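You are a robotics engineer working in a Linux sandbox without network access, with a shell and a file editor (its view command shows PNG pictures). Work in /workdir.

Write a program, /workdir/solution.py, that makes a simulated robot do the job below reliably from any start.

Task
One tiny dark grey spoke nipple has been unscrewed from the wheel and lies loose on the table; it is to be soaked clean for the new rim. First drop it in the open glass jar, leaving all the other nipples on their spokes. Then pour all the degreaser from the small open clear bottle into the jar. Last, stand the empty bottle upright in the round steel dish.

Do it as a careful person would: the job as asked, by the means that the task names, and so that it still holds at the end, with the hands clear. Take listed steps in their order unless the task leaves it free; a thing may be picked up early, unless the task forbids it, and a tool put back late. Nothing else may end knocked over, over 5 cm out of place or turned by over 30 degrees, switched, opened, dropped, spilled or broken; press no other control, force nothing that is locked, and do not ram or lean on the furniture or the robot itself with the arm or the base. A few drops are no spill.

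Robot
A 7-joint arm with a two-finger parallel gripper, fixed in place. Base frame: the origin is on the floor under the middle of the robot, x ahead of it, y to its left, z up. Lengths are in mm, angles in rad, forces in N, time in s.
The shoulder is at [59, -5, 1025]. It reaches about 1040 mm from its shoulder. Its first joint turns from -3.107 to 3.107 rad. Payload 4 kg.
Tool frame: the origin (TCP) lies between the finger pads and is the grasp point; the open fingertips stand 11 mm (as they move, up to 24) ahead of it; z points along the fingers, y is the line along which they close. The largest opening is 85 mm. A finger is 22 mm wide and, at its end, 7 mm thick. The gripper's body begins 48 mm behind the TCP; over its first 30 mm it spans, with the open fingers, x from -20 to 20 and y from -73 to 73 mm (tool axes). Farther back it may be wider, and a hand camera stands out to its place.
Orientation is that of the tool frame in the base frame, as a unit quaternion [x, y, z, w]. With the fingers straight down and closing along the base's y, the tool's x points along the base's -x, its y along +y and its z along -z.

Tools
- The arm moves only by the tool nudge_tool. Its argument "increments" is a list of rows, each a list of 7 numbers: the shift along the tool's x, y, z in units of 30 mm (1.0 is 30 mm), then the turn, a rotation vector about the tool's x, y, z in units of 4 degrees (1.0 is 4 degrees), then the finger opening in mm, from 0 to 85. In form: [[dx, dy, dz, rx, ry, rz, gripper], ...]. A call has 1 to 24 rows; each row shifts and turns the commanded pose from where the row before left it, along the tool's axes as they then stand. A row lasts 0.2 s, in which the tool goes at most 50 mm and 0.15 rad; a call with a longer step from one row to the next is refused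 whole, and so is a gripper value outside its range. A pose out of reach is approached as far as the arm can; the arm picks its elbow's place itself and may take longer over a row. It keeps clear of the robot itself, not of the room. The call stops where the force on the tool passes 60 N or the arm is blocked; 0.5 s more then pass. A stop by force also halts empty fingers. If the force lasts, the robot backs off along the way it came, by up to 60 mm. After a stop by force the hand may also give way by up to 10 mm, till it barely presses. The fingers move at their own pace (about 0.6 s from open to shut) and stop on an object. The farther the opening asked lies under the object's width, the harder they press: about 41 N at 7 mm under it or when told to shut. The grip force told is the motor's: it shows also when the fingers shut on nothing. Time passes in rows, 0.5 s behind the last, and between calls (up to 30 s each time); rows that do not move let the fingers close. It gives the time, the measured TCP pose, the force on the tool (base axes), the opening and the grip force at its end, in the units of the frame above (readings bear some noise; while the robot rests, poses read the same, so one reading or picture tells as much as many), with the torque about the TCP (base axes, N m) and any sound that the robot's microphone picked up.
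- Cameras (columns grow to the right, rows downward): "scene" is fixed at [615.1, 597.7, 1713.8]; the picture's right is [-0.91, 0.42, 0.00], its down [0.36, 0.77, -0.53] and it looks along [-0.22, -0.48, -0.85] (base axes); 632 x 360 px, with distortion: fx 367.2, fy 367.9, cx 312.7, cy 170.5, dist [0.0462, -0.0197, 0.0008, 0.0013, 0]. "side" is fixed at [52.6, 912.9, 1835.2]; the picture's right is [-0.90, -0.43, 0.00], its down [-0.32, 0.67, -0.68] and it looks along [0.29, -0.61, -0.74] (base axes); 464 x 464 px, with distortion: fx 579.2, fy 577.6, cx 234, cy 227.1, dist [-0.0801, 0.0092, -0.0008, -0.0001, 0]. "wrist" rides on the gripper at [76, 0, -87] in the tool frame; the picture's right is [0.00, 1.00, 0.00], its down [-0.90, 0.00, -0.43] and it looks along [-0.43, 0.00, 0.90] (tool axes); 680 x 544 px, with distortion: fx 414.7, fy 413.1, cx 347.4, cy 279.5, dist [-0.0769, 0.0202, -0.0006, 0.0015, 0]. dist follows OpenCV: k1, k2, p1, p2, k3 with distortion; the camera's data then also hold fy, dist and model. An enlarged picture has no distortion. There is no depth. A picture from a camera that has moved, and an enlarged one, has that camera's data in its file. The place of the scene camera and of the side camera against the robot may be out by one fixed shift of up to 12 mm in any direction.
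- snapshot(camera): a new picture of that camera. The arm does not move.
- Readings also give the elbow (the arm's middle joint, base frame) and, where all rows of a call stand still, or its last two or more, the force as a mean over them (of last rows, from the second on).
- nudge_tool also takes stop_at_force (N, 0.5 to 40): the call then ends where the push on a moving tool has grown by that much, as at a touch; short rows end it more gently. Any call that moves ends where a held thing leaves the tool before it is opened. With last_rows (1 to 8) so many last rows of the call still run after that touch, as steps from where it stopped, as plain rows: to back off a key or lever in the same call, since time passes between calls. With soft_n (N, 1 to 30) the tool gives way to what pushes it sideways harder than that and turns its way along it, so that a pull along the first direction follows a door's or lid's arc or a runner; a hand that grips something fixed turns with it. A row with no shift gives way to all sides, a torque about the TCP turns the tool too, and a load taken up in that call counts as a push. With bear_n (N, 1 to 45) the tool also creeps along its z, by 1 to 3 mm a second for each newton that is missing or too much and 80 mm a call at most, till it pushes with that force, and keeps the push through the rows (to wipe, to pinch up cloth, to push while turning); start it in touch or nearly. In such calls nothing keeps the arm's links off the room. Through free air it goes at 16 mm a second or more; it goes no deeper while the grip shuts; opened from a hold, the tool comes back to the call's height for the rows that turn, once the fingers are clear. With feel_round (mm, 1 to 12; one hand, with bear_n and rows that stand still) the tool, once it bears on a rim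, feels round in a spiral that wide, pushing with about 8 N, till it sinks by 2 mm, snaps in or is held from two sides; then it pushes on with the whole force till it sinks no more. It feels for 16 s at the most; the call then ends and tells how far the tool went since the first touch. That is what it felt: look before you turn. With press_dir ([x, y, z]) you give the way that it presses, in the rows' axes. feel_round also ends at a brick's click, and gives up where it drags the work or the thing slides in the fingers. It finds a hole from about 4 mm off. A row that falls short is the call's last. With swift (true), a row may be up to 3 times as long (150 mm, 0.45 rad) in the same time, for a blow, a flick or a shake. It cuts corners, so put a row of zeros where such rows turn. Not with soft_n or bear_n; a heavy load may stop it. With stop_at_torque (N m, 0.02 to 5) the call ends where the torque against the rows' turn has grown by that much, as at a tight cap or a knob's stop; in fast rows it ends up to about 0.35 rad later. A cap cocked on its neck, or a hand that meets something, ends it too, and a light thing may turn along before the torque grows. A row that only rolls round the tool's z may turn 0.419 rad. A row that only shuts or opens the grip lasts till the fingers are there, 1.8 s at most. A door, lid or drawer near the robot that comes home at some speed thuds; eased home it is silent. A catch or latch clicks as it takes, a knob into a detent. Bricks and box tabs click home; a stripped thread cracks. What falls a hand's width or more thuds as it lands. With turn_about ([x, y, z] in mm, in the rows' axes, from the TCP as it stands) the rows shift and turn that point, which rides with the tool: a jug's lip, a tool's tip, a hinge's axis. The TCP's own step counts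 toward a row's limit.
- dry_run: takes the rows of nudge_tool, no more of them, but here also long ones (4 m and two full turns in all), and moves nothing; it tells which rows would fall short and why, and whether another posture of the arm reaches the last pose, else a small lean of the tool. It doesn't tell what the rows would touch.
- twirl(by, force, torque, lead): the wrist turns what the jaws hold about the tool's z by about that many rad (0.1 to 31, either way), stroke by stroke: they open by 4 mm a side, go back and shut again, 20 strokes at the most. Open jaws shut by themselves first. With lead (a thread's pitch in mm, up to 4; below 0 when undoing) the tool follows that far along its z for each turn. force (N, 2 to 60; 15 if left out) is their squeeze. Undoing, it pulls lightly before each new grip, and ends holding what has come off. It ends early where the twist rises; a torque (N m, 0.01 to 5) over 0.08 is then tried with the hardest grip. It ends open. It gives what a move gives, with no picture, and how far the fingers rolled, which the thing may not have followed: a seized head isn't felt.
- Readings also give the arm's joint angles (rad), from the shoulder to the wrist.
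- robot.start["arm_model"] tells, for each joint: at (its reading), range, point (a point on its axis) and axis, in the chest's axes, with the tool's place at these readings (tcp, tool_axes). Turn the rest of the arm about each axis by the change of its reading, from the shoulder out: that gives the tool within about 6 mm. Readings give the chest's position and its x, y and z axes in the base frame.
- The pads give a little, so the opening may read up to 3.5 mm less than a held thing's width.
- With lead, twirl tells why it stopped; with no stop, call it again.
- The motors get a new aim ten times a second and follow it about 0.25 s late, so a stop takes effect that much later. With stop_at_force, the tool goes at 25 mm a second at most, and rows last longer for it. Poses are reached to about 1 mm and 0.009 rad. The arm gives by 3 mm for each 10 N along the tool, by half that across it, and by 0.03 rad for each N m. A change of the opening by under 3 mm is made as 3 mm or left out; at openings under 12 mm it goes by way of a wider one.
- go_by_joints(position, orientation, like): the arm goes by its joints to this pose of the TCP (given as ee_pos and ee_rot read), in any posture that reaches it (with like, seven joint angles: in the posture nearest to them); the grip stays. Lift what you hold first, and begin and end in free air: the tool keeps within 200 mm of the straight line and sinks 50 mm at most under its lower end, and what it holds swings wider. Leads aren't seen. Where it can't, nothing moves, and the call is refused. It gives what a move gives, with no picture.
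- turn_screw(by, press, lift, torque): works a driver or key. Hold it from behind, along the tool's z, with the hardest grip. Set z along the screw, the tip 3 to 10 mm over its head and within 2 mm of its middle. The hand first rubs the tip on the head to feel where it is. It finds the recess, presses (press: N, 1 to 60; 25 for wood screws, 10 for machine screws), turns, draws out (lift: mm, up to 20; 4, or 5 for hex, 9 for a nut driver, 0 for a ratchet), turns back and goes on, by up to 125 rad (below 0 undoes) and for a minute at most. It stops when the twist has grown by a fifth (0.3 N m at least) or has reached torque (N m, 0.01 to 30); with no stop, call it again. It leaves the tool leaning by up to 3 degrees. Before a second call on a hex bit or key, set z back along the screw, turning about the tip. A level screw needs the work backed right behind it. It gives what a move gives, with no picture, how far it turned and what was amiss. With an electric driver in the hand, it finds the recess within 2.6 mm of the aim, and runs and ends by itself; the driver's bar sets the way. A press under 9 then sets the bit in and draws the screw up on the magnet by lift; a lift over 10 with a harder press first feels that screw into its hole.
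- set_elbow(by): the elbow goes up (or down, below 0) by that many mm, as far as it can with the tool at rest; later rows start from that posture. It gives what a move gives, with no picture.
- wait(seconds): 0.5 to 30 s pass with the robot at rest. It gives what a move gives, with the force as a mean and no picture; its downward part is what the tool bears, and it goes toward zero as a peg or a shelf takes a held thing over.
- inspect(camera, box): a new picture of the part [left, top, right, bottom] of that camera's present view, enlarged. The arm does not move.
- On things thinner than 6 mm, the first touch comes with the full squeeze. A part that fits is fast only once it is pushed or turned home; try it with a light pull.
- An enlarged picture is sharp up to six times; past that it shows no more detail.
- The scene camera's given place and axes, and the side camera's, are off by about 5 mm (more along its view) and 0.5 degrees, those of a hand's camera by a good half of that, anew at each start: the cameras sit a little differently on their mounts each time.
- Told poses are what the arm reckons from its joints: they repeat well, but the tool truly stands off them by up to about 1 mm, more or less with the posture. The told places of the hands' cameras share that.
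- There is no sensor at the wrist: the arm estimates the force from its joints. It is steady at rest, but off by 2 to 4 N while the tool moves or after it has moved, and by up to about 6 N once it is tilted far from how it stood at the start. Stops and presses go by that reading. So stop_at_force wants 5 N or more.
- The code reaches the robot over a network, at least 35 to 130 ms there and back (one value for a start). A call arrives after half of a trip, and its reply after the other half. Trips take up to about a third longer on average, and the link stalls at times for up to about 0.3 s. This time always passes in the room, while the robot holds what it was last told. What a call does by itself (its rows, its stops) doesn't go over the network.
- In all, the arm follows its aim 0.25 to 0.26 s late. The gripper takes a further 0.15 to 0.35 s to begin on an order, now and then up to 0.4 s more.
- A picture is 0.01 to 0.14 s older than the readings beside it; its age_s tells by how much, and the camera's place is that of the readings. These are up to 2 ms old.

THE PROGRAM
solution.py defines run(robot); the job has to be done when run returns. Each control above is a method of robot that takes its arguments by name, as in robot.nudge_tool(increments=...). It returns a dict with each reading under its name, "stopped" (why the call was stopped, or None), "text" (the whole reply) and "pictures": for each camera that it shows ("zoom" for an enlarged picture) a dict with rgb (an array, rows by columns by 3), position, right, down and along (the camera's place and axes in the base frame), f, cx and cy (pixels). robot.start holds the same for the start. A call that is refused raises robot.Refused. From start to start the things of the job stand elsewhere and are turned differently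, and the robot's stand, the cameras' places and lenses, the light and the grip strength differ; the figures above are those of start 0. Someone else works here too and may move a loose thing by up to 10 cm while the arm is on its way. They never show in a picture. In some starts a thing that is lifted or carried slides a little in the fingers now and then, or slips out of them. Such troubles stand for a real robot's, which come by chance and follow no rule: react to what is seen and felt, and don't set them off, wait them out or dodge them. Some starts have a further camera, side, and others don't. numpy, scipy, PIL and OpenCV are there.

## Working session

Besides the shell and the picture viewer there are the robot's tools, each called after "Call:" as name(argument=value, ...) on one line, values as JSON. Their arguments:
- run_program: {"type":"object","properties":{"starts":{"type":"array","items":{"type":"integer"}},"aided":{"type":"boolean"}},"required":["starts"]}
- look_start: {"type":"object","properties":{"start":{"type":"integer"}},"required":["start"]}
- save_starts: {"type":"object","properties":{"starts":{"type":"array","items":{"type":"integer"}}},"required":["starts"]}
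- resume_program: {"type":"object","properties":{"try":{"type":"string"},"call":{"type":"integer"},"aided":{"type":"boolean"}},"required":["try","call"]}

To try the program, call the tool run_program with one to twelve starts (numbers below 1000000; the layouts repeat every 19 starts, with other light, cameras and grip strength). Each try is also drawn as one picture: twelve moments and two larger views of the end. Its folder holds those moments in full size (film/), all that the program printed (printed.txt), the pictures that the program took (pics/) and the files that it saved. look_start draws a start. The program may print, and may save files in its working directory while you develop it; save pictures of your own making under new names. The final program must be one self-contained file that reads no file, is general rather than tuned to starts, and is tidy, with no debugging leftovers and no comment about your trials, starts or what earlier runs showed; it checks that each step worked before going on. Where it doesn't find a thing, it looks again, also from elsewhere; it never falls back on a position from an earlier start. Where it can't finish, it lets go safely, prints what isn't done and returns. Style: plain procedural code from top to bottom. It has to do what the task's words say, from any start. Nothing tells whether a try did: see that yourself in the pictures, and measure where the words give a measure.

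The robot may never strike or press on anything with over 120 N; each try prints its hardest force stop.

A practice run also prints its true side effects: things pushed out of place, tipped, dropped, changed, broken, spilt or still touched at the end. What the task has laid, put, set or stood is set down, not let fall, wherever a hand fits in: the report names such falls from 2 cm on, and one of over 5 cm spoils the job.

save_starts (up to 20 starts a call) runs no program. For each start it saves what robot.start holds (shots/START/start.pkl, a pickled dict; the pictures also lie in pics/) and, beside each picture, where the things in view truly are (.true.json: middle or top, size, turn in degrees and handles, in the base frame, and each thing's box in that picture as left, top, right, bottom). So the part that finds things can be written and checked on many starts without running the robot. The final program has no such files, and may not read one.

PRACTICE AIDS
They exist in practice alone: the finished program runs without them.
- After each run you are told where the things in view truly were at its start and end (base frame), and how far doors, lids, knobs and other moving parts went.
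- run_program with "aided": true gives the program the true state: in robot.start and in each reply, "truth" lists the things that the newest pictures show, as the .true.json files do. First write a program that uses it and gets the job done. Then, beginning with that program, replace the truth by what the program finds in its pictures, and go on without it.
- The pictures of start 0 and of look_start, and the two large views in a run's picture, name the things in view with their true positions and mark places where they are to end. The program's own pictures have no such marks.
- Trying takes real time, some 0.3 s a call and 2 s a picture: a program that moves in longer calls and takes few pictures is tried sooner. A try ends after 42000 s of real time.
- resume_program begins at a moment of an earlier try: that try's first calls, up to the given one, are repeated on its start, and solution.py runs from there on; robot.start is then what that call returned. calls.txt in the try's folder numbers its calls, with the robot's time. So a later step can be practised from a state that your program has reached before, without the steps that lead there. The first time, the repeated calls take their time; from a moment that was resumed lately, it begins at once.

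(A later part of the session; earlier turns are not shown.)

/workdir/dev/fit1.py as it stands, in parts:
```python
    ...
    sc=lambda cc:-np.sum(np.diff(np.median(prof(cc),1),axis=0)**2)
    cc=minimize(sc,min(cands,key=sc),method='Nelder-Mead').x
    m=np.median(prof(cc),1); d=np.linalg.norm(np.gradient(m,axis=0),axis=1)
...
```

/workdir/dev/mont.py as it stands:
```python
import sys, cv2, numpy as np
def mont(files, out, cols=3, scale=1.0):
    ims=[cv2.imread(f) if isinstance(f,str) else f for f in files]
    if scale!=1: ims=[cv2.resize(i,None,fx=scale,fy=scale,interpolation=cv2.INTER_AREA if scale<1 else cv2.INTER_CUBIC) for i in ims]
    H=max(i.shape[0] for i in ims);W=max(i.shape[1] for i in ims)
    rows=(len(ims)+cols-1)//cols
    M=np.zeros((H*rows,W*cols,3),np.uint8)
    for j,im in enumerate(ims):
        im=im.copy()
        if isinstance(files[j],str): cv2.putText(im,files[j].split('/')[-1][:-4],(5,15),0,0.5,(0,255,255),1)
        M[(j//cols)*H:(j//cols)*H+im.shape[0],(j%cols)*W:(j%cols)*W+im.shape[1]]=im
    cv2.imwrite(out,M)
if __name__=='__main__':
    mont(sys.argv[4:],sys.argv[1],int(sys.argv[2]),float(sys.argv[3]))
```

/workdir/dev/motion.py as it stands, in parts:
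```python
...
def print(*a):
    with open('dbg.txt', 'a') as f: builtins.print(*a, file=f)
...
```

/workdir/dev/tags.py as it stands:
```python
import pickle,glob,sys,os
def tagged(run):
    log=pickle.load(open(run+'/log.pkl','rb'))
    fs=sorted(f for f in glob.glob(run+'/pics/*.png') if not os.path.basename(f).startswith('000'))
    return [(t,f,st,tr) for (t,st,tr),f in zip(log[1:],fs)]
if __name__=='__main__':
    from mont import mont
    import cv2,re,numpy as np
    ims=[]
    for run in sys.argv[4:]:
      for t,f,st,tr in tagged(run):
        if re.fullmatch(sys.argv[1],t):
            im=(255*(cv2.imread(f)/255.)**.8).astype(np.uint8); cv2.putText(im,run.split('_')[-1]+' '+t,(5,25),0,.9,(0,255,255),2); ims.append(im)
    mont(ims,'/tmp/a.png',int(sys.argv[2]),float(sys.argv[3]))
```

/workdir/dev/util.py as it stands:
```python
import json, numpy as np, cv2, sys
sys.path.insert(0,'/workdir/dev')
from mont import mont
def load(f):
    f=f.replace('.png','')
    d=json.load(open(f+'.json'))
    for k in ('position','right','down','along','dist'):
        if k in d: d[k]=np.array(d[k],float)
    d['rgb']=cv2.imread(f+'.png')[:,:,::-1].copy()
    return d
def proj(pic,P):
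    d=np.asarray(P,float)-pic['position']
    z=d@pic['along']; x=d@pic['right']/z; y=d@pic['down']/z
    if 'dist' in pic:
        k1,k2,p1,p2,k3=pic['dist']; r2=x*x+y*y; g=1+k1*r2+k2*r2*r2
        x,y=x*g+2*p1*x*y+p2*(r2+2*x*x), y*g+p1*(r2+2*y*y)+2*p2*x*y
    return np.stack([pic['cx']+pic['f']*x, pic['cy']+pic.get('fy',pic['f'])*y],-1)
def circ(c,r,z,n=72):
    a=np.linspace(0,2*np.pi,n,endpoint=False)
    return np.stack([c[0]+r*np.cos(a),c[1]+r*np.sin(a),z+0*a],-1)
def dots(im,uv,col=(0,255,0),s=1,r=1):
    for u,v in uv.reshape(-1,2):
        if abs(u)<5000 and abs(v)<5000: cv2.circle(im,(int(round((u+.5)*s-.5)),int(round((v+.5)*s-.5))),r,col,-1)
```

View /tmp/a.png

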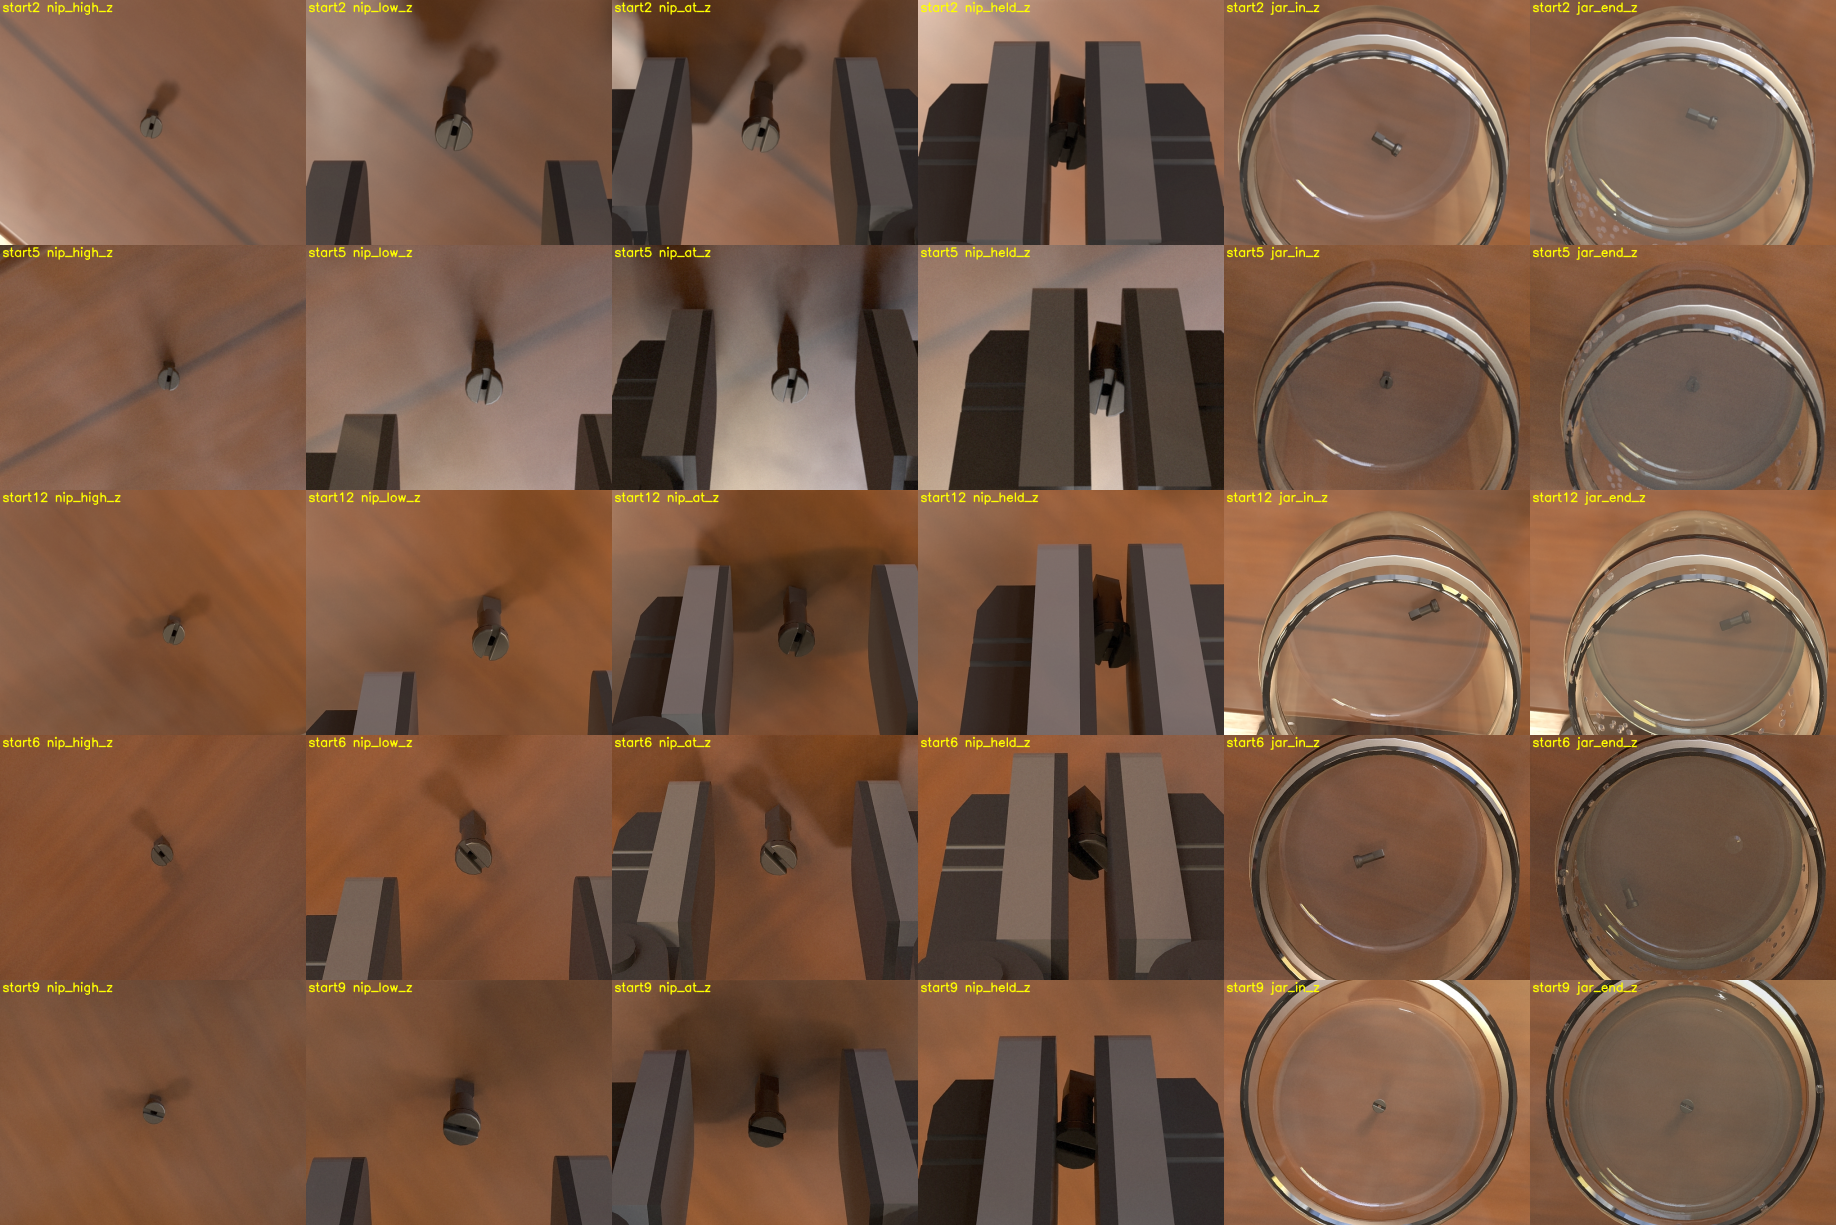

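```bash
cd /workdir; cat > dev/p1.py <<'E'
"""Drop the loose spoke nipple in the jar, pour the degreaser on it, stand the bottle in the dish.

Lengths are in mm and angles in degrees. A pose of the hand is [x, y, z, heading, pitch]: the
fingers point at `heading` in plan and `pitch` below level, and close along a level line.
"""
import cv2
import numpy as np
from scipy import ndimage, optimize
from scipy.spatial.transform import Rotation

UP = np.array([0., 0., 1.])
TABLE = 750.
WORK_AREA = (300., -520., 860., 780.)        # x0, y0, x1, y1: the part of the table within reach

# The things: heights are taken from the table, circles are (radius, height, weight).
JAR_RIM, JAR_FLOOR = 103., 4.
DISH_RIM, DISH_FLOOR = 42., 14.
COLLAR, MOUTH = 140.5, 158.
BOTTLE_PROFILE = ([0, 108, 137, 138, 143, 144, 158], [29, 29, 13, 15, 15, 12, 12])
CIRCLES = {'jar': [(41., 102., 1.), (43.4, 102., 1.), (46.5, 83., .7), (37.5, 4., .3)],
           'dish': [(74.6, 41., 1.), (70.3, 41., .5), (63.3, DISH_FLOOR, 1.)],
           'bottle': [(15., COLLAR, 1.), (12., COLLAR + 1, .7)]}
BULK = {'jar': [(50., JAR_RIM)], 'dish': [(76., DISH_RIM)], 'bottle': [(29., 125.), (16., MOUTH)]}
NIPPLE_LENGTH = 14.

# The robot.
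SHOULDER = np.array([60., 0., 1025.])
UPPER_ARM, FOREARM, HAND = 421., 314., 309.
CAMERA_AT, CAMERA_LEAN = np.array([76., 0., -86.]), 25.5
FINGERTIP = 24.


# ---------------------------------------------------------------- pictures

def project(pic, points):
    """Pixel places of points of the base frame; those out of view land outside the picture."""
    d = np.asarray(points, float) - pic['position']
    depth = np.maximum(d @ pic['along'], 1e-3)
    x, y = np.clip(d @ pic['right'] / depth, -1.3, 1.3), np.clip(d @ pic['down'] / depth, -1.3, 1.3)
    if 'dist' in pic:
        k1, k2, p1, p2, k3 = pic['dist']
        r2 = x * x + y * y
        g = 1 + r2 * (k1 + r2 * (k2 + r2 * k3))
        x, y = (x * g + 2 * p1 * x * y + p2 * (r2 + 2 * x * x),
                y * g + 2 * p2 * x * y + p1 * (r2 + 2 * y * y))
    return np.stack([pic['cx'] + pic['f'] * x, pic['cy'] + pic.get('fy', pic['f']) * y], -1)


def sample(image, pixels):
    u, v = pixels[..., 0].astype(np.float32), pixels[..., 1].astype(np.float32)
    return cv2.remap(image, u, v, cv2.INTER_LINEAR, borderMode=cv2.BORDER_REPLICATE)


def tones(rgb, blur):
    """Log brightness and greenness (against the reddish table) of a picture."""
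    r, g, b = cv2.split(cv2.GaussianBlur(rgb.astype(np.float32), (0, 0), blur) + 12)
    return np.log(r + g + b), np.log(g / r)


def unhidden(pic, width, held):
    """1 where the hand camera sees past the fingers and past a held bottle, else 0."""
    rows, cols = pic['rgb'].shape[:2]
    mask = np.zeros((rows, cols), np.uint8)
    mask[2:-2, 2:-2] = 1
    p, R = pic['tool']
    tip = FINGERTIP - 13 * (width / 85) ** 2
    solids = []
    for side in (-1, 1):
        solids.append([(x, side * (width / 2 + y), z) for x in (-13, 13) for y in (-3, 16) for z in (-30, tip + 4)])
        solids.append([(x, side * y, z) for x in (-20, 20) for y, z in
                       ((width / 2 - 3, tip - 36), (width / 2 + 22, tip - 24), (80, -40), (width / 2 - 12, -48))])
    solids.append([(x, y, z) for x in (-20, 22) for y in (-40, 40) for z in (-55, -44)])
    if held is not None:
        foot, axis = held
        solids.append(np.vstack([circle(foot + axis * h, axis, 32) for h in (0, 108)] +
                                [circle(foot + axis * COLLAR, axis, 16)]))
        solids.append(np.vstack([circle(foot + axis * h, axis, 13) for h in (COLLAR, MOUTH)]))
    for points in solids:
        hull = cv2.convexHull(project(pic, p + np.array(points, float) @ R.T).astype(np.int32))
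        cv2.fillConvexPoly(mask, hull, 0)
    return mask.astype(np.float32)


def circle(centre, axis, radius, n=24):
    a = np.cross(axis, [.36, .8, .48])
    a /= np.linalg.norm(a)
    t = np.linspace(0, 2 * np.pi, n, endpoint=False)[:, None]
    return centre + radius * (np.cos(t) * a + np.sin(t) * np.cross(axis, a))


def plan_pixels(pic, area, height, step):
    """For a level grid over the area (rows along x, columns along y), its pixel places."""
    x, y = np.meshgrid(np.arange(area[0], area[2], step), np.arange(area[1], area[3], step), indexing='ij')
    return project(pic, np.stack([x, y, np.full_like(x, TABLE + height)], -1))


def slopes(image):
    return cv2.Sobel(image, cv2.CV_32F, 0, 1, scale=1 / 8), cv2.Sobel(image, cv2.CV_32F, 1, 0, scale=1 / 8)


def edge_field(bright, green, floor):
    """Edges as (cos, sin) of twice their normal's angle, of a length that saturates at 1."""
    (la, lb), (ca, cb) = slopes(bright), slopes(2 * green)
    aa, bb, ab = la * la + ca * ca, lb * lb + cb * cb, la * lb + ca * cb
    norm = aa + bb + floor ** 2 + 6 * np.median((aa + bb)[aa + bb > 0]) if np.any(aa + bb > 0) else 1
    return (aa - bb) / norm, 2 * ab / norm


def correlate(image, kernel):
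    return cv2.filter2D(image.astype(np.float32), -1, kernel.astype(np.float32), borderType=cv2.BORDER_CONSTANT)


def circle_scores(pic, name, area, step):
    """For each place in the area: how much of the thing's circles shows, and how much could."""
    pad = int(np.ceil((CIRCLES[name][0][0] + 8) / step))
    wide = (area[0] - pad * step, area[1] - pad * step, area[2] + pad * step, area[3] + pad * step)
    a, b = np.mgrid[-pad:pad + 1, -pad:pad + 1] * step
    rho, phi = np.hypot(a, b), np.arctan2(b, a)
    bright, green = tones(pic['rgb'], .8)
    total = sum(weight for _, _, weight in CIRCLES[name])
    found, visible = 0, 0
    for i, (radius, height, weight) in enumerate(CIRCLES[name]):
        pixels = plan_pixels(pic, wide, height, step)
        seen = sample(pic['free'], pixels)
        ring = np.exp(-.5 * ((rho - radius) / max(.7, .7 * step)) ** 2)
        ring *= weight / total / ring.sum()
        if name == 'bottle':
            # The collar is greener than what lies outside and inside it.
            ga, gb = slopes(sample(green, pixels))
            norm = (1 if i else -1) * seen / np.sqrt(ga * ga + gb * gb + (.012 * step) ** 2)
            found = found + correlate(ga * norm, ring * np.cos(phi)) + correlate(gb * norm, ring * np.sin(phi))
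        else:
            c, s = edge_field(sample(bright, pixels), sample(green, pixels), .015 * step)
            found = found + correlate(c * seen, ring * np.cos(2 * phi)) + correlate(s * seen, ring * np.sin(2 * phi))
        visible = visible + correlate(seen, ring)
    return found[pad:-pad, pad:-pad], visible[pad:-pad, pad:-pad]


def peaks(score, area, step, count, apart):
    """The best few places of a score map over the area, as (score, point on the table)."""
    score, result = score.copy(), []
    for _ in range(count):
        i, j = np.unravel_index(np.argmax(score), score.shape)
        result.append((float(score[i, j]), np.array([area[0] + i * step, area[1] + j * step, TABLE])))
        cv2.circle(score, (int(j), int(i)), int(apart / step), -1., -1)
    return result


def around(point, reach):
    return point[0] - reach, point[1] - reach, point[0] + reach, point[1] + reach


def find_round(pics, name, area, step, count=1, least=.8):
    """Likely places of the jar, dish or bottle; `least` is how much must be in view for a full score."""
    maps = [circle_scores(pic, name, area, step) for pic in pics]
    score = sum(found for found, _ in maps) / np.maximum(sum(visible for _, visible in maps), least)
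    return peaks(score, area, step, count, 40)


def find_specks(pics, area, places, count):
    """Small dark spots that stand alone on the table, and at the same place in several views."""
    total, views = 0, 0
    for pic in pics:
        pixels = plan_pixels(pic, area, NIPPLE_LENGTH * .6, 1.)
        red = np.log(sample(pic['rgb'][..., 0].astype(np.float32), pixels) + 12)
        spot = cv2.GaussianBlur(red, (0, 0), 1.6)
        a, b = np.mgrid[-13:14, -13:14]
        ring = (np.abs(np.hypot(a, b) - 12) < .7).astype(np.uint8)
        depth = cv2.erode(spot, ring) - spot
        clutter = cv2.dilate(spot, ring) - cv2.erode(spot, ring)
        free = pic['free'].copy()
        for name, place in places.items():
            outline = np.vstack([circle(place + UP * h, UP, r) for r, top in BULK[name] for h in (0, top)])
            cv2.fillConvexPoly(free, cv2.convexHull(project(pic, outline).astype(np.int32)), 0)
        seen = cv2.erode(sample(free, pixels), np.ones((9, 9), np.uint8))
        total = total + seen * cv2.dilate(np.clip(depth, 0, .3) / (1 + (clutter / .35) ** 2), np.ones((5, 5), np.uint8))
        views = views + seen
    return peaks(cv2.GaussianBlur(total / (views + .5), (0, 0), 1.5), area, 1., count, 20)


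def nipple_outline(pic, middle, direction):
    """Pixel outlines of the stem and the head of a nipple whose head points in `direction`."""
    parts = (((-7, 2.), (3.5, 2.)), ((2.8, 2.), (4.3, 3.), (7, 3.)))
    return [cv2.convexHull(project(pic, np.vstack([circle(middle + direction * s, direction, r) for s, r in part]))
                           .astype(np.float32))[:, 0] for part in parts]


def find_nipple(pic, near, reach, floor=0.):
    """Fit the outline of a standing or lying nipple in an enlarged picture.

    Gives the score, the place on the table, and the heading in which it lies (None if it stands).
    """
    scale = min(1., 5. * ((near - pic['position']) @ pic['along']) / pic['f'])
    small = cv2.resize(pic['rgb'], None, fx=scale, fy=scale, interpolation=cv2.INTER_AREA)
    seen = cv2.resize(pic['free'], small.shape[1::-1], interpolation=cv2.INTER_NEAREST)
    c, s = edge_field(*tones(small, .8), .025)
    c, s = c * seen, s * seen
    busy = np.hypot(c, s)
    area, best = around(near, reach), (-1., near, None)
    for heading in [None, *range(0, 360, 15)]:
        direction = UP if heading is None else ahead(heading)
        height = floor + (NIPPLE_LENGTH / 2 if heading is None else 2.5)
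        middle = np.array([near[0], near[1], TABLE + height])
        shape = np.zeros((4 * 131, 4 * 131), np.uint8)
        for outline in nipple_outline(pic, middle, direction):
            cv2.fillConvexPoly(shape, np.int32(((outline - project(pic, middle)) * scale + 65.5) * 4), 255)
        shape = cv2.resize(shape, (131, 131), interpolation=cv2.INTER_AREA).astype(np.float32) / 255
        ga, gb = slopes(cv2.GaussianBlur(shape, (0, 0), .8))
        size = np.hypot(ga, gb) + 1e-9
        away = cv2.distanceTransform((shape < .5).astype(np.uint8), cv2.DIST_L2, 3)
        margin = (away > 4) & (away < 14)
        score = (correlate(c, (ga * ga - gb * gb) / size) + correlate(s, 2 * ga * gb / size)) / size.sum()
        score -= correlate(busy, margin / margin.sum())
        pixels = (plan_pixels(pic, area, height, .2) + .5) * scale - .5
        value, place = peaks(sample(score * seen, pixels), area, .2, 1, 1)[0]
        if value > best[0]:
            best = (value, place, heading)
    return best


def finger_midline(pic, width):
    """Where the picture shows the middle between the fingers, along the tool's y."""
    p, R = pic['tool']
    y, z = np.meshgrid(np.arange(-32, 32.01, .1), np.arange(6., 19.))
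    strip = sample(tones(pic['rgb'], 2.)[0], project(pic, p + np.stack([np.full_like(y, 11), y, z], -1) @ R.T))
    edges = np.sqrt(np.abs(np.median(np.gradient(strip, axis=1), axis=0)))
    edges -= ndimage.uniform_filter1d(edges, 40)
    out = np.arange(int((width / 2 - 2) * 10), int((width / 2 + 9) * 10))
    middles = np.arange(240, 401)
    return (middles[np.argmax([edges[m + out] @ edges[m - out] for m in middles])] - 320) / 10


def fit_collar(pic, guess, spread):
    """Fit the held bottle's collar: its centre in the tool frame, and the lean of its axis about y."""
    p, R = pic['tool']
    green = tones(pic['rgb'], 1.5)[1]
    ga, gb = slopes(green)
    norm = np.sqrt(ga * ga + gb * gb + .004 ** 2)
    sharp = np.dstack([gb / norm, ga / norm])
    t = np.linspace(0, 2 * np.pi, 72, endpoint=False)

    def score(fit, field):
        axis = lean_axis(fit[3])
        rim = np.outer(np.cos(t), np.cross([0, 1, 0], axis)) + np.outer(np.sin(t), [0, 1, 0])
        pixels = project(pic, p + (fit[:3] + np.array([rim * 15, rim * 12 + axis])) @ R.T)
        along = np.roll(pixels, -1, 1) - np.roll(pixels, 1, 1)
        normal = np.stack([along[..., 1], -along[..., 0]], -1) / (np.linalg.norm(along, axis=-1)[..., None] + 1e-9)
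        normal *= np.sign(np.sum(normal * (pixels - pixels.mean(1, keepdims=True))))
        outer, inner = np.sum(sample(field, pixels) * normal, -1).mean(1)
        return (.5 * inner - outer) / 1.5

    soft = cv2.GaussianBlur(sharp, (0, 0), 3)
    shifts = np.arange(-spread, spread + .1, 1.)
    starts = [guess + [dx, dy, dz, 0] for dx in shifts for dz in shifts for dy in (-3, -1.5, 0, 1.5, 3)]
    starts.sort(key=lambda fit: -score(fit, soft))
    results = []
    for fit in starts[:4]:
        for field, size in ((soft, 1.), (sharp, .3)):
            simplex = fit + np.vstack([np.zeros(4), np.diag([1, 1, 1, 6]) * size])
            fit = optimize.minimize(lambda f: -score(f, field), fit, method='Nelder-Mead',
                                    options={'initial_simplex': simplex, 'xatol': .02, 'fatol': 1e-4}).x
        results.append((score(fit, sharp), fit))
    return max(results, key=lambda result: result[0])


# ---------------------------------------------------------------- geometry

def ahead(heading):
    return np.array([np.cos(np.radians(heading)), np.sin(np.radians(heading)), 0.])


def lean_axis(lean):
    """In the tool frame: the way up when the hand is pitched by `lean`."""
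    return np.array([np.cos(np.radians(lean)), 0., -np.sin(np.radians(lean))])
E
cat > dev/data.py <<'E'
import sys,glob,time; sys.path.insert(0,'/workdir/dev')
from tags import tagged
from util import load,dots,mont
import p1
from p1 import *
np.set_printoptions(suppress=True,precision=2,linewidth=170)
RUNS=sorted(glob.glob('/workdir/runs/00[678]_*'))
def truth(run):
    import pickle
    T={}
    for t,st,tr in pickle.load(open(run+'/log.pkl','rb')):
        if t=='nip_held':break
        for n,v in tr.items():
            c=np.array(v.get('centre',v.get('top')))
            if n=='nipple' and c[2]!=757: continue
            T.setdefault(n,np.array([c[0],c[1],750.]))
    return T
HELD=(lean_axis(22)*-80+np.array([np.sin(np.radians(22)),0,np.cos(np.radians(22))])*5,lean_axis(22))
def pics(run,pat):
    import re
    out=[]
    for t,f,st,tr in tagged(run):
        if re.fullmatch(pat,t):
            p=load(f); p['tool']=(np.array(st['ee_pos']),Rotation.from_quat(st['ee_rot']).as_matrix()); p['width']=st['width']; p['tag']=t; p['tr']=tr
            p['free']=unhidden(p,st['width'],HELD if 50<st['width']<60 else None); out.append(p)
    return out
E
cat > dev/t1.py <<'E'
from data import *
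for run in RUNS:
    T=truth(run); P=pics(run,'survey'); t0=time.time(); s=run[-7:]; places={}
    for n in ('jar','bottle','dish'):
        r=find_round(P,n,WORK_AREA,1.25,2,1.5); places[n]=r[0][1]
        s+=' | %s %.2f/%.2f e%.0f'%(n,r[0][0],r[1][0],np.linalg.norm(r[0][1]-T[n]))
    r=find_specks(P,WORK_AREA,places,3)
    print(s,'|',[(round(a,3),round(np.linalg.norm(b-T['nipple']))) for a,b in r],'%.1fs'%(time.time()-t0))
E
cd dev; python3 t1.py
```

```text
_start1 | jar 0.66/0.22 e1 | bottle 0.79/0.20 e1 | dish 0.69/0.21 e2 | [(0.185, 3), (0.103, 269), (0.075, 490)] 3.9s
_start0 | jar 0.70/0.21 e4 | bottle 0.56/0.19 e4 | dish 0.63/0.21 e4 | [(0.187, 7), (0.071, 627), (0.065, 217)] 3.8s
_start2 | jar 0.66/0.26 e5 | bottle 0.47/0.23 e3 | dish 0.72/0.21 e2 | [(0.209, 3), (0.097, 424), (0.093, 802)] 3.6s
_start3 | jar 0.66/0.22 e9 | bottle 0.43/0.20 e3 | dish 0.55/0.19 e8 | [(0.205, 6), (0.091, 448), (0.086, 439)] 3.6s
_start5 | jar 0.55/0.19 e4 | bottle 0.75/0.20 e3 | dish 0.60/0.19 e3 | [(0.173, 3), (0.109, 385), (0.102, 456)] 3.6s
start11 | jar 0.69/0.22 e6 | bottle 0.62/0.20 e5 | dish 0.62/0.21 e5 | [(0.181, 4), (0.065, 438), (0.053, 392)] 3.6s
start12 | jar 0.62/0.23 e7 | bottle 0.58/0.22 e6 | dish 0.65/0.19 e7 | [(0.155, 4), (0.06, 343), (0.046, 274)] 3.8s
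start13 | jar 0.67/0.20 e1 | bottle 0.58/0.18 e2 | dish 0.64/0.21 e2 | [(0.161, 5), (0.057, 380), (0.041, 475)] 3.7s
_start4 | jar 0.60/0.19 e2 | bottle 0.52/0.20 e2 | dish 0.64/0.22 e3 | [(0.223, 4), (0.103, 227), (0.067, 474)] 3.8s
_start6 | jar 0.65/0.22 e3 | bottle 0.49/0.18 e4 | dish 0.58/0.18 e4 | [(0.157, 4), (0.084, 425), (0.068, 279)] 3.8s
_start7 | jar 0.65/0.22 e2 | bottle 0.74/0.17 e1 | dish 0.62/0.23 e4 | [(0.221, 2), (0.097, 602), (0.089, 381)] 3.8s
_start8 | jar 0.57/0.25 e6 | bottle 0.55/0.22 e2 | dish 0.68/0.19 e2 | [(0.23, 1), (0.093, 430), (0.083, 356)] 3.8s
_start9 | jar 0.63/0.20 e4 | bottle 0.41/0.20 e2 | dish 0.66/0.21 e0 | [(0.237, 0), (0.05, 417), (0.05, 487)] 3.8s
```

```bash
cd /workdir && cat dev/p1.py
```

```text
"""Drop the loose spoke nipple in the jar, pour the degreaser on it, stand the bottle in the dish.

Lengths are in mm and angles in degrees. A pose of the hand is [x, y, z, heading, pitch]: the
fingers point at `heading` in plan and `pitch` below level, and close along a level line.
"""
import cv2
import numpy as np
from scipy import ndimage, optimize
from scipy.spatial.transform import Rotation

UP = np.array([0., 0., 1.])
TABLE = 750.
WORK_AREA = (300., -520., 860., 780.)        # x0, y0, x1, y1: the part of the table within reach

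# The things: heights are taken from the table, circles are (radius, height, weight).
JAR_RIM, JAR_FLOOR = 103., 4.
DISH_RIM, DISH_FLOOR = 42., 14.
COLLAR, MOUTH = 140.5, 158.
BOTTLE_PROFILE = ([0, 108, 137, 138, 143, 144, 158], [29, 29, 13, 15, 15, 12, 12])
CIRCLES = {'jar': [(41., 102., 1.), (43.4, 102., 1.), (46.5, 83., .7), (37.5, 4., .3)],
           'dish': [(74.6, 41., 1.), (70.3, 41., .5), (63.3, DISH_FLOOR, 1.)],
           'bottle': [(15., COLLAR, 1.), (12., COLLAR + 1, .7)]}
BULK = {'jar': [(50., JAR_RIM)], 'dish': [(76., DISH_RIM)], 'bottle': [(29., 125.), (16., MOUTH)]}
NIPPLE_LENGTH = 14.

# The robot.
SHOULDER = np.array([60., 0., 1025.])
UPPER_ARM, FOREARM, HAND = 421., 314., 309.
CAMERA_AT, CAMERA_LEAN = np.array([76., 0., -86.]), 25.5
FINGERTIP = 24.


# ---------------------------------------------------------------- pictures

def project(pic, points):
    """Pixel places of points of the base frame; those out of view land outside the picture."""
    d = np.asarray(points, float) - pic['position']
    depth = np.maximum(d @ pic['along'], 1e-3)
    x, y = np.clip(d @ pic['right'] / depth, -1.3, 1.3), np.clip(d @ pic['down'] / depth, -1.3, 1.3)
    if 'dist' in pic:
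        k1, k2, p1, p2, k3 = pic['dist']
        r2 = x * x + y * y
        g = 1 + r2 * (k1 + r2 * (k2 + r2 * k3))
        x, y = (x * g + 2 * p1 * x * y + p2 * (r2 + 2 * x * x),
                y * g + 2 * p2 * x * y + p1 * (r2 + 2 * y * y))
    return np.stack([pic['cx'] + pic['f'] * x, pic['cy'] + pic.get('fy', pic['f']) * y], -1)


def sample(image, pixels):
    u, v = pixels[..., 0].astype(np.float32), pixels[..., 1].astype(np.float32)
    return cv2.remap(image, u, v, cv2.INTER_LINEAR, borderMode=cv2.BORDER_REPLICATE)


def tones(rgb, blur):
    """Log brightness and greenness (against the reddish table) of a picture."""
    r, g, b = cv2.split(cv2.GaussianBlur(rgb.astype(np.float32), (0, 0), blur) + 12)
    return np.log(r + g + b), np.log(g / r)


def unhidden(pic, width, held):
    """1 where the hand camera sees past the fingers and past a held bottle, else 0."""
    rows, cols = pic['rgb'].shape[:2]
    mask = np.zeros((rows, cols), np.uint8)
    mask[2:-2, 2:-2] = 1
    p, R = pic['tool']
    tip = FINGERTIP - 13 * (width / 85) ** 2
    solids = []
    for side in (-1, 1):
        solids.append([(x, side * (width / 2 + y), z) for x in (-13, 13) for y in (-3, 16) for z in (-30, tip + 4)])
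        solids.append([(x, side * y, z) for x in (-20, 20) for y, z in
                       ((width / 2 - 3, tip - 36), (width / 2 + 22, tip - 24), (80, -40), (width / 2 - 12, -48))])
    solids.append([(x, y, z) for x in (-20, 22) for y in (-40, 40) for z in (-55, -44)])
    if held is not None:
        foot, axis = held
        solids.append(np.vstack([circle(foot + axis * h, axis, 32) for h in (0, 108)] +
                                [circle(foot + axis * COLLAR, axis, 16)]))
        solids.append(np.vstack([circle(foot + axis * h, axis, 13) for h in (COLLAR, MOUTH)]))
    for points in solids:
        hull = cv2.convexHull(project(pic, p + np.array(points, float) @ R.T).astype(np.int32))
        cv2.fillConvexPoly(mask, hull, 0)
    return mask.astype(np.float32)


def circle(centre, axis, radius, n=24):
    a = np.cross(axis, [.36, .8, .48])
    a /= np.linalg.norm(a)
    t = np.linspace(0, 2 * np.pi, n, endpoint=False)[:, None]
    return centre + radius * (np.cos(t) * a + np.sin(t) * np.cross(axis, a))


def plan_pixels(pic, area, height, step):
    """For a level grid over the area (rows along x, columns along y), its pixel places."""
    x, y = np.meshgrid(np.arange(area[0], area[2], step), np.arange(area[1], area[3], step), indexing='ij')
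    return project(pic, np.stack([x, y, np.full_like(x, TABLE + height)], -1))


def slopes(image):
    return cv2.Sobel(image, cv2.CV_32F, 0, 1, scale=1 / 8), cv2.Sobel(image, cv2.CV_32F, 1, 0, scale=1 / 8)


def edge_field(bright, green, floor):
    """Edges as (cos, sin) of twice their normal's angle, of a length that saturates at 1."""
    (la, lb), (ca, cb) = slopes(bright), slopes(2 * green)
    aa, bb, ab = la * la + ca * ca, lb * lb + cb * cb, la * lb + ca * cb
    norm = aa + bb + floor ** 2 + 6 * np.median((aa + bb)[aa + bb > 0]) if np.any(aa + bb > 0) else 1
    return (aa - bb) / norm, 2 * ab / norm


def correlate(image, kernel):
    return cv2.filter2D(image.astype(np.float32), -1, kernel.astype(np.float32), borderType=cv2.BORDER_CONSTANT)


def circle_scores(pic, name, area, step):
    """For each place in the area: how much of the thing's circles shows, and how much could."""
    pad = int(np.ceil((CIRCLES[name][0][0] + 8) / step))
    wide = (area[0] - pad * step, area[1] - pad * step, area[2] + pad * step, area[3] + pad * step)
    a, b = np.mgrid[-pad:pad + 1, -pad:pad + 1] * step
    rho, phi = np.hypot(a, b), np.arctan2(b, a)
    bright, green = tones(pic['rgb'], .8)
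    total = sum(weight for _, _, weight in CIRCLES[name])
    found, visible = 0, 0
    for i, (radius, height, weight) in enumerate(CIRCLES[name]):
        pixels = plan_pixels(pic, wide, height, step)
        seen = sample(pic['free'], pixels)
        ring = np.exp(-.5 * ((rho - radius) / max(.7, .7 * step)) ** 2)
        ring *= weight / total / ring.sum()
        if name == 'bottle':
            # The collar is greener than what lies outside and inside it.
            ga, gb = slopes(sample(green, pixels))
            norm = (1 if i else -1) * seen / np.sqrt(ga * ga + gb * gb + (.012 * step) ** 2)
            found = found + correlate(ga * norm, ring * np.cos(phi)) + correlate(gb * norm, ring * np.sin(phi))
        else:
            c, s = edge_field(sample(bright, pixels), sample(green, pixels), .015 * step)
            found = found + correlate(c * seen, ring * np.cos(2 * phi)) + correlate(s * seen, ring * np.sin(2 * phi))
        visible = visible + correlate(seen, ring)
    return found[pad:-pad, pad:-pad], visible[pad:-pad, pad:-pad]


def peaks(score, area, step, count, apart):
    """The best few places of a score map over the area, as (score, point on the table)."""
    score, result = score.copy(), []
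    for _ in range(count):
        i, j = np.unravel_index(np.argmax(score), score.shape)
        result.append((float(score[i, j]), np.array([area[0] + i * step, area[1] + j * step, TABLE])))
        cv2.circle(score, (int(j), int(i)), int(apart / step), -1., -1)
    return result


def around(point, reach):
    return point[0] - reach, point[1] - reach, point[0] + reach, point[1] + reach


def find_round(pics, name, area, step, count=1, least=.8):
    """Likely places of the jar, dish or bottle; `least` is how much must be in view for a full score."""
    maps = [circle_scores(pic, name, area, step) for pic in pics]
    score = sum(found for found, _ in maps) / np.maximum(sum(visible for _, visible in maps), least)
    return peaks(score, area, step, count, 40)


def find_specks(pics, area, places, count):
    """Small dark spots that stand alone on the table, and at the same place in several views."""
    total, views = 0, 0
    for pic in pics:
        pixels = plan_pixels(pic, area, NIPPLE_LENGTH * .6, 1.)
        red = np.log(sample(pic['rgb'][..., 0].astype(np.float32), pixels) + 12)
        spot = cv2.GaussianBlur(red, (0, 0), 1.6)
        a, b = np.mgrid[-13:14, -13:14]
        ring = (np.abs(np.hypot(a, b) - 12) < .7).astype(np.uint8)
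        depth = cv2.erode(spot, ring) - spot
        clutter = cv2.dilate(spot, ring) - cv2.erode(spot, ring)
        free = pic['free'].copy()
        for name, place in places.items():
            outline = np.vstack([circle(place + UP * h, UP, r) for r, top in BULK[name] for h in (0, top)])
            cv2.fillConvexPoly(free, cv2.convexHull(project(pic, outline).astype(np.int32)), 0)
        seen = cv2.erode(sample(free, pixels), np.ones((9, 9), np.uint8))
        total = total + seen * cv2.dilate(np.clip(depth, 0, .3) / (1 + (clutter / .35) ** 2), np.ones((5, 5), np.uint8))
        views = views + seen
    return peaks(cv2.GaussianBlur(total / (views + .5), (0, 0), 1.5), area, 1., count, 20)


def nipple_outline(pic, middle, direction):
    """Pixel outlines of the stem and the head of a nipple whose head points in `direction`."""
    parts = (((-7, 2.), (3.5, 2.)), ((2.8, 2.), (4.3, 3.), (7, 3.)))
    return [cv2.convexHull(project(pic, np.vstack([circle(middle + direction * s, direction, r) for s, r in part]))
                           .astype(np.float32))[:, 0] for part in parts]


def find_nipple(pic, near, reach, floor=0.):
    """Fit the outline of a standing or lying nipple in an enlarged picture.

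    Gives the score, the place on the table, and the heading in which it lies (None if it stands).
    """
    scale = min(1., 5. * ((near - pic['position']) @ pic['along']) / pic['f'])
    small = cv2.resize(pic['rgb'], None, fx=scale, fy=scale, interpolation=cv2.INTER_AREA)
    seen = cv2.resize(pic['free'], small.shape[1::-1], interpolation=cv2.INTER_NEAREST)
    c, s = edge_field(*tones(small, .8), .025)
    c, s = c * seen, s * seen
    busy = np.hypot(c, s)
    area, best = around(near, reach), (-1., near, None)
    for heading in [None, *range(0, 360, 15)]:
        direction = UP if heading is None else ahead(heading)
        height = floor + (NIPPLE_LENGTH / 2 if heading is None else 2.5)
        middle = np.array([near[0], near[1], TABLE + height])
        shape = np.zeros((4 * 131, 4 * 131), np.uint8)
        for outline in nipple_outline(pic, middle, direction):
            cv2.fillConvexPoly(shape, np.int32(((outline - project(pic, middle)) * scale + 65.5) * 4), 255)
        shape = cv2.resize(shape, (131, 131), interpolation=cv2.INTER_AREA).astype(np.float32) / 255
        ga, gb = slopes(cv2.GaussianBlur(shape, (0, 0), .8))
        size = np.hypot(ga, gb) + 1e-9
        away = cv2.distanceTransform((shape < .5).astype(np.uint8), cv2.DIST_L2, 3)
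        margin = (away > 4) & (away < 14)
        score = (correlate(c, (ga * ga - gb * gb) / size) + correlate(s, 2 * ga * gb / size)) / size.sum()
        score -= correlate(busy, margin / margin.sum())
        pixels = (plan_pixels(pic, area, height, .2) + .5) * scale - .5
        value, place = peaks(sample(score * seen, pixels), area, .2, 1, 1)[0]
        if value > best[0]:
            best = (value, place, heading)
    return best


def finger_midline(pic, width):
    """Where the picture shows the middle between the fingers, along the tool's y."""
    p, R = pic['tool']
    y, z = np.meshgrid(np.arange(-32, 32.01, .1), np.arange(6., 19.))
    strip = sample(tones(pic['rgb'], 2.)[0], project(pic, p + np.stack([np.full_like(y, 11), y, z], -1) @ R.T))
    edges = np.sqrt(np.abs(np.median(np.gradient(strip, axis=1), axis=0)))
    edges -= ndimage.uniform_filter1d(edges, 40)
    out = np.arange(int((width / 2 - 2) * 10), int((width / 2 + 9) * 10))
    middles = np.arange(240, 401)
    return (middles[np.argmax([edges[m + out] @ edges[m - out] for m in middles])] - 320) / 10


def fit_collar(pic, guess, spread):
    """Fit the held bottle's collar: its centre in the tool frame, and the lean of its axis about y."""
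    p, R = pic['tool']
    green = tones(pic['rgb'], 1.5)[1]
    ga, gb = slopes(green)
    norm = np.sqrt(ga * ga + gb * gb + .004 ** 2)
    sharp = np.dstack([gb / norm, ga / norm])
    t = np.linspace(0, 2 * np.pi, 72, endpoint=False)

    def score(fit, field):
        axis = lean_axis(fit[3])
        rim = np.outer(np.cos(t), np.cross([0, 1, 0], axis)) + np.outer(np.sin(t), [0, 1, 0])
        pixels = project(pic, p + (fit[:3] + np.array([rim * 15, rim * 12 + axis])) @ R.T)
        along = np.roll(pixels, -1, 1) - np.roll(pixels, 1, 1)
        normal = np.stack([along[..., 1], -along[..., 0]], -1) / (np.linalg.norm(along, axis=-1)[..., None] + 1e-9)
        normal *= np.sign(np.sum(normal * (pixels - pixels.mean(1, keepdims=True))))
        outer, inner = np.sum(sample(field, pixels) * normal, -1).mean(1)
        return (.5 * inner - outer) / 1.5

    soft = cv2.GaussianBlur(sharp, (0, 0), 3)
    shifts = np.arange(-spread, spread + .1, 1.)
    starts = [guess + [dx, dy, dz, 0] for dx in shifts for dz in shifts for dy in (-3, -1.5, 0, 1.5, 3)]
    starts.sort(key=lambda fit: -score(fit, soft))
    results = []
    for fit in starts[:4]:
        for field, size in ((soft, 1.), (sharp, .3)):
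            simplex = fit + np.vstack([np.zeros(4), np.diag([1, 1, 1, 6]) * size])
            fit = optimize.minimize(lambda f: -score(f, field), fit, method='Nelder-Mead',
                                    options={'initial_simplex': simplex, 'xatol': .02, 'fatol': 1e-4}).x
        results.append((score(fit, sharp), fit))
    return max(results, key=lambda result: result[0])


# ---------------------------------------------------------------- geometry

def ahead(heading):
    return np.array([np.cos(np.radians(heading)), np.sin(np.radians(heading)), 0.])


def lean_axis(lean):
    """In the tool frame: the way up when the hand is pitched by `lean`."""
    return np.array([np.cos(np.radians(lean)), 0., -np.sin(np.radians(lean))])
```

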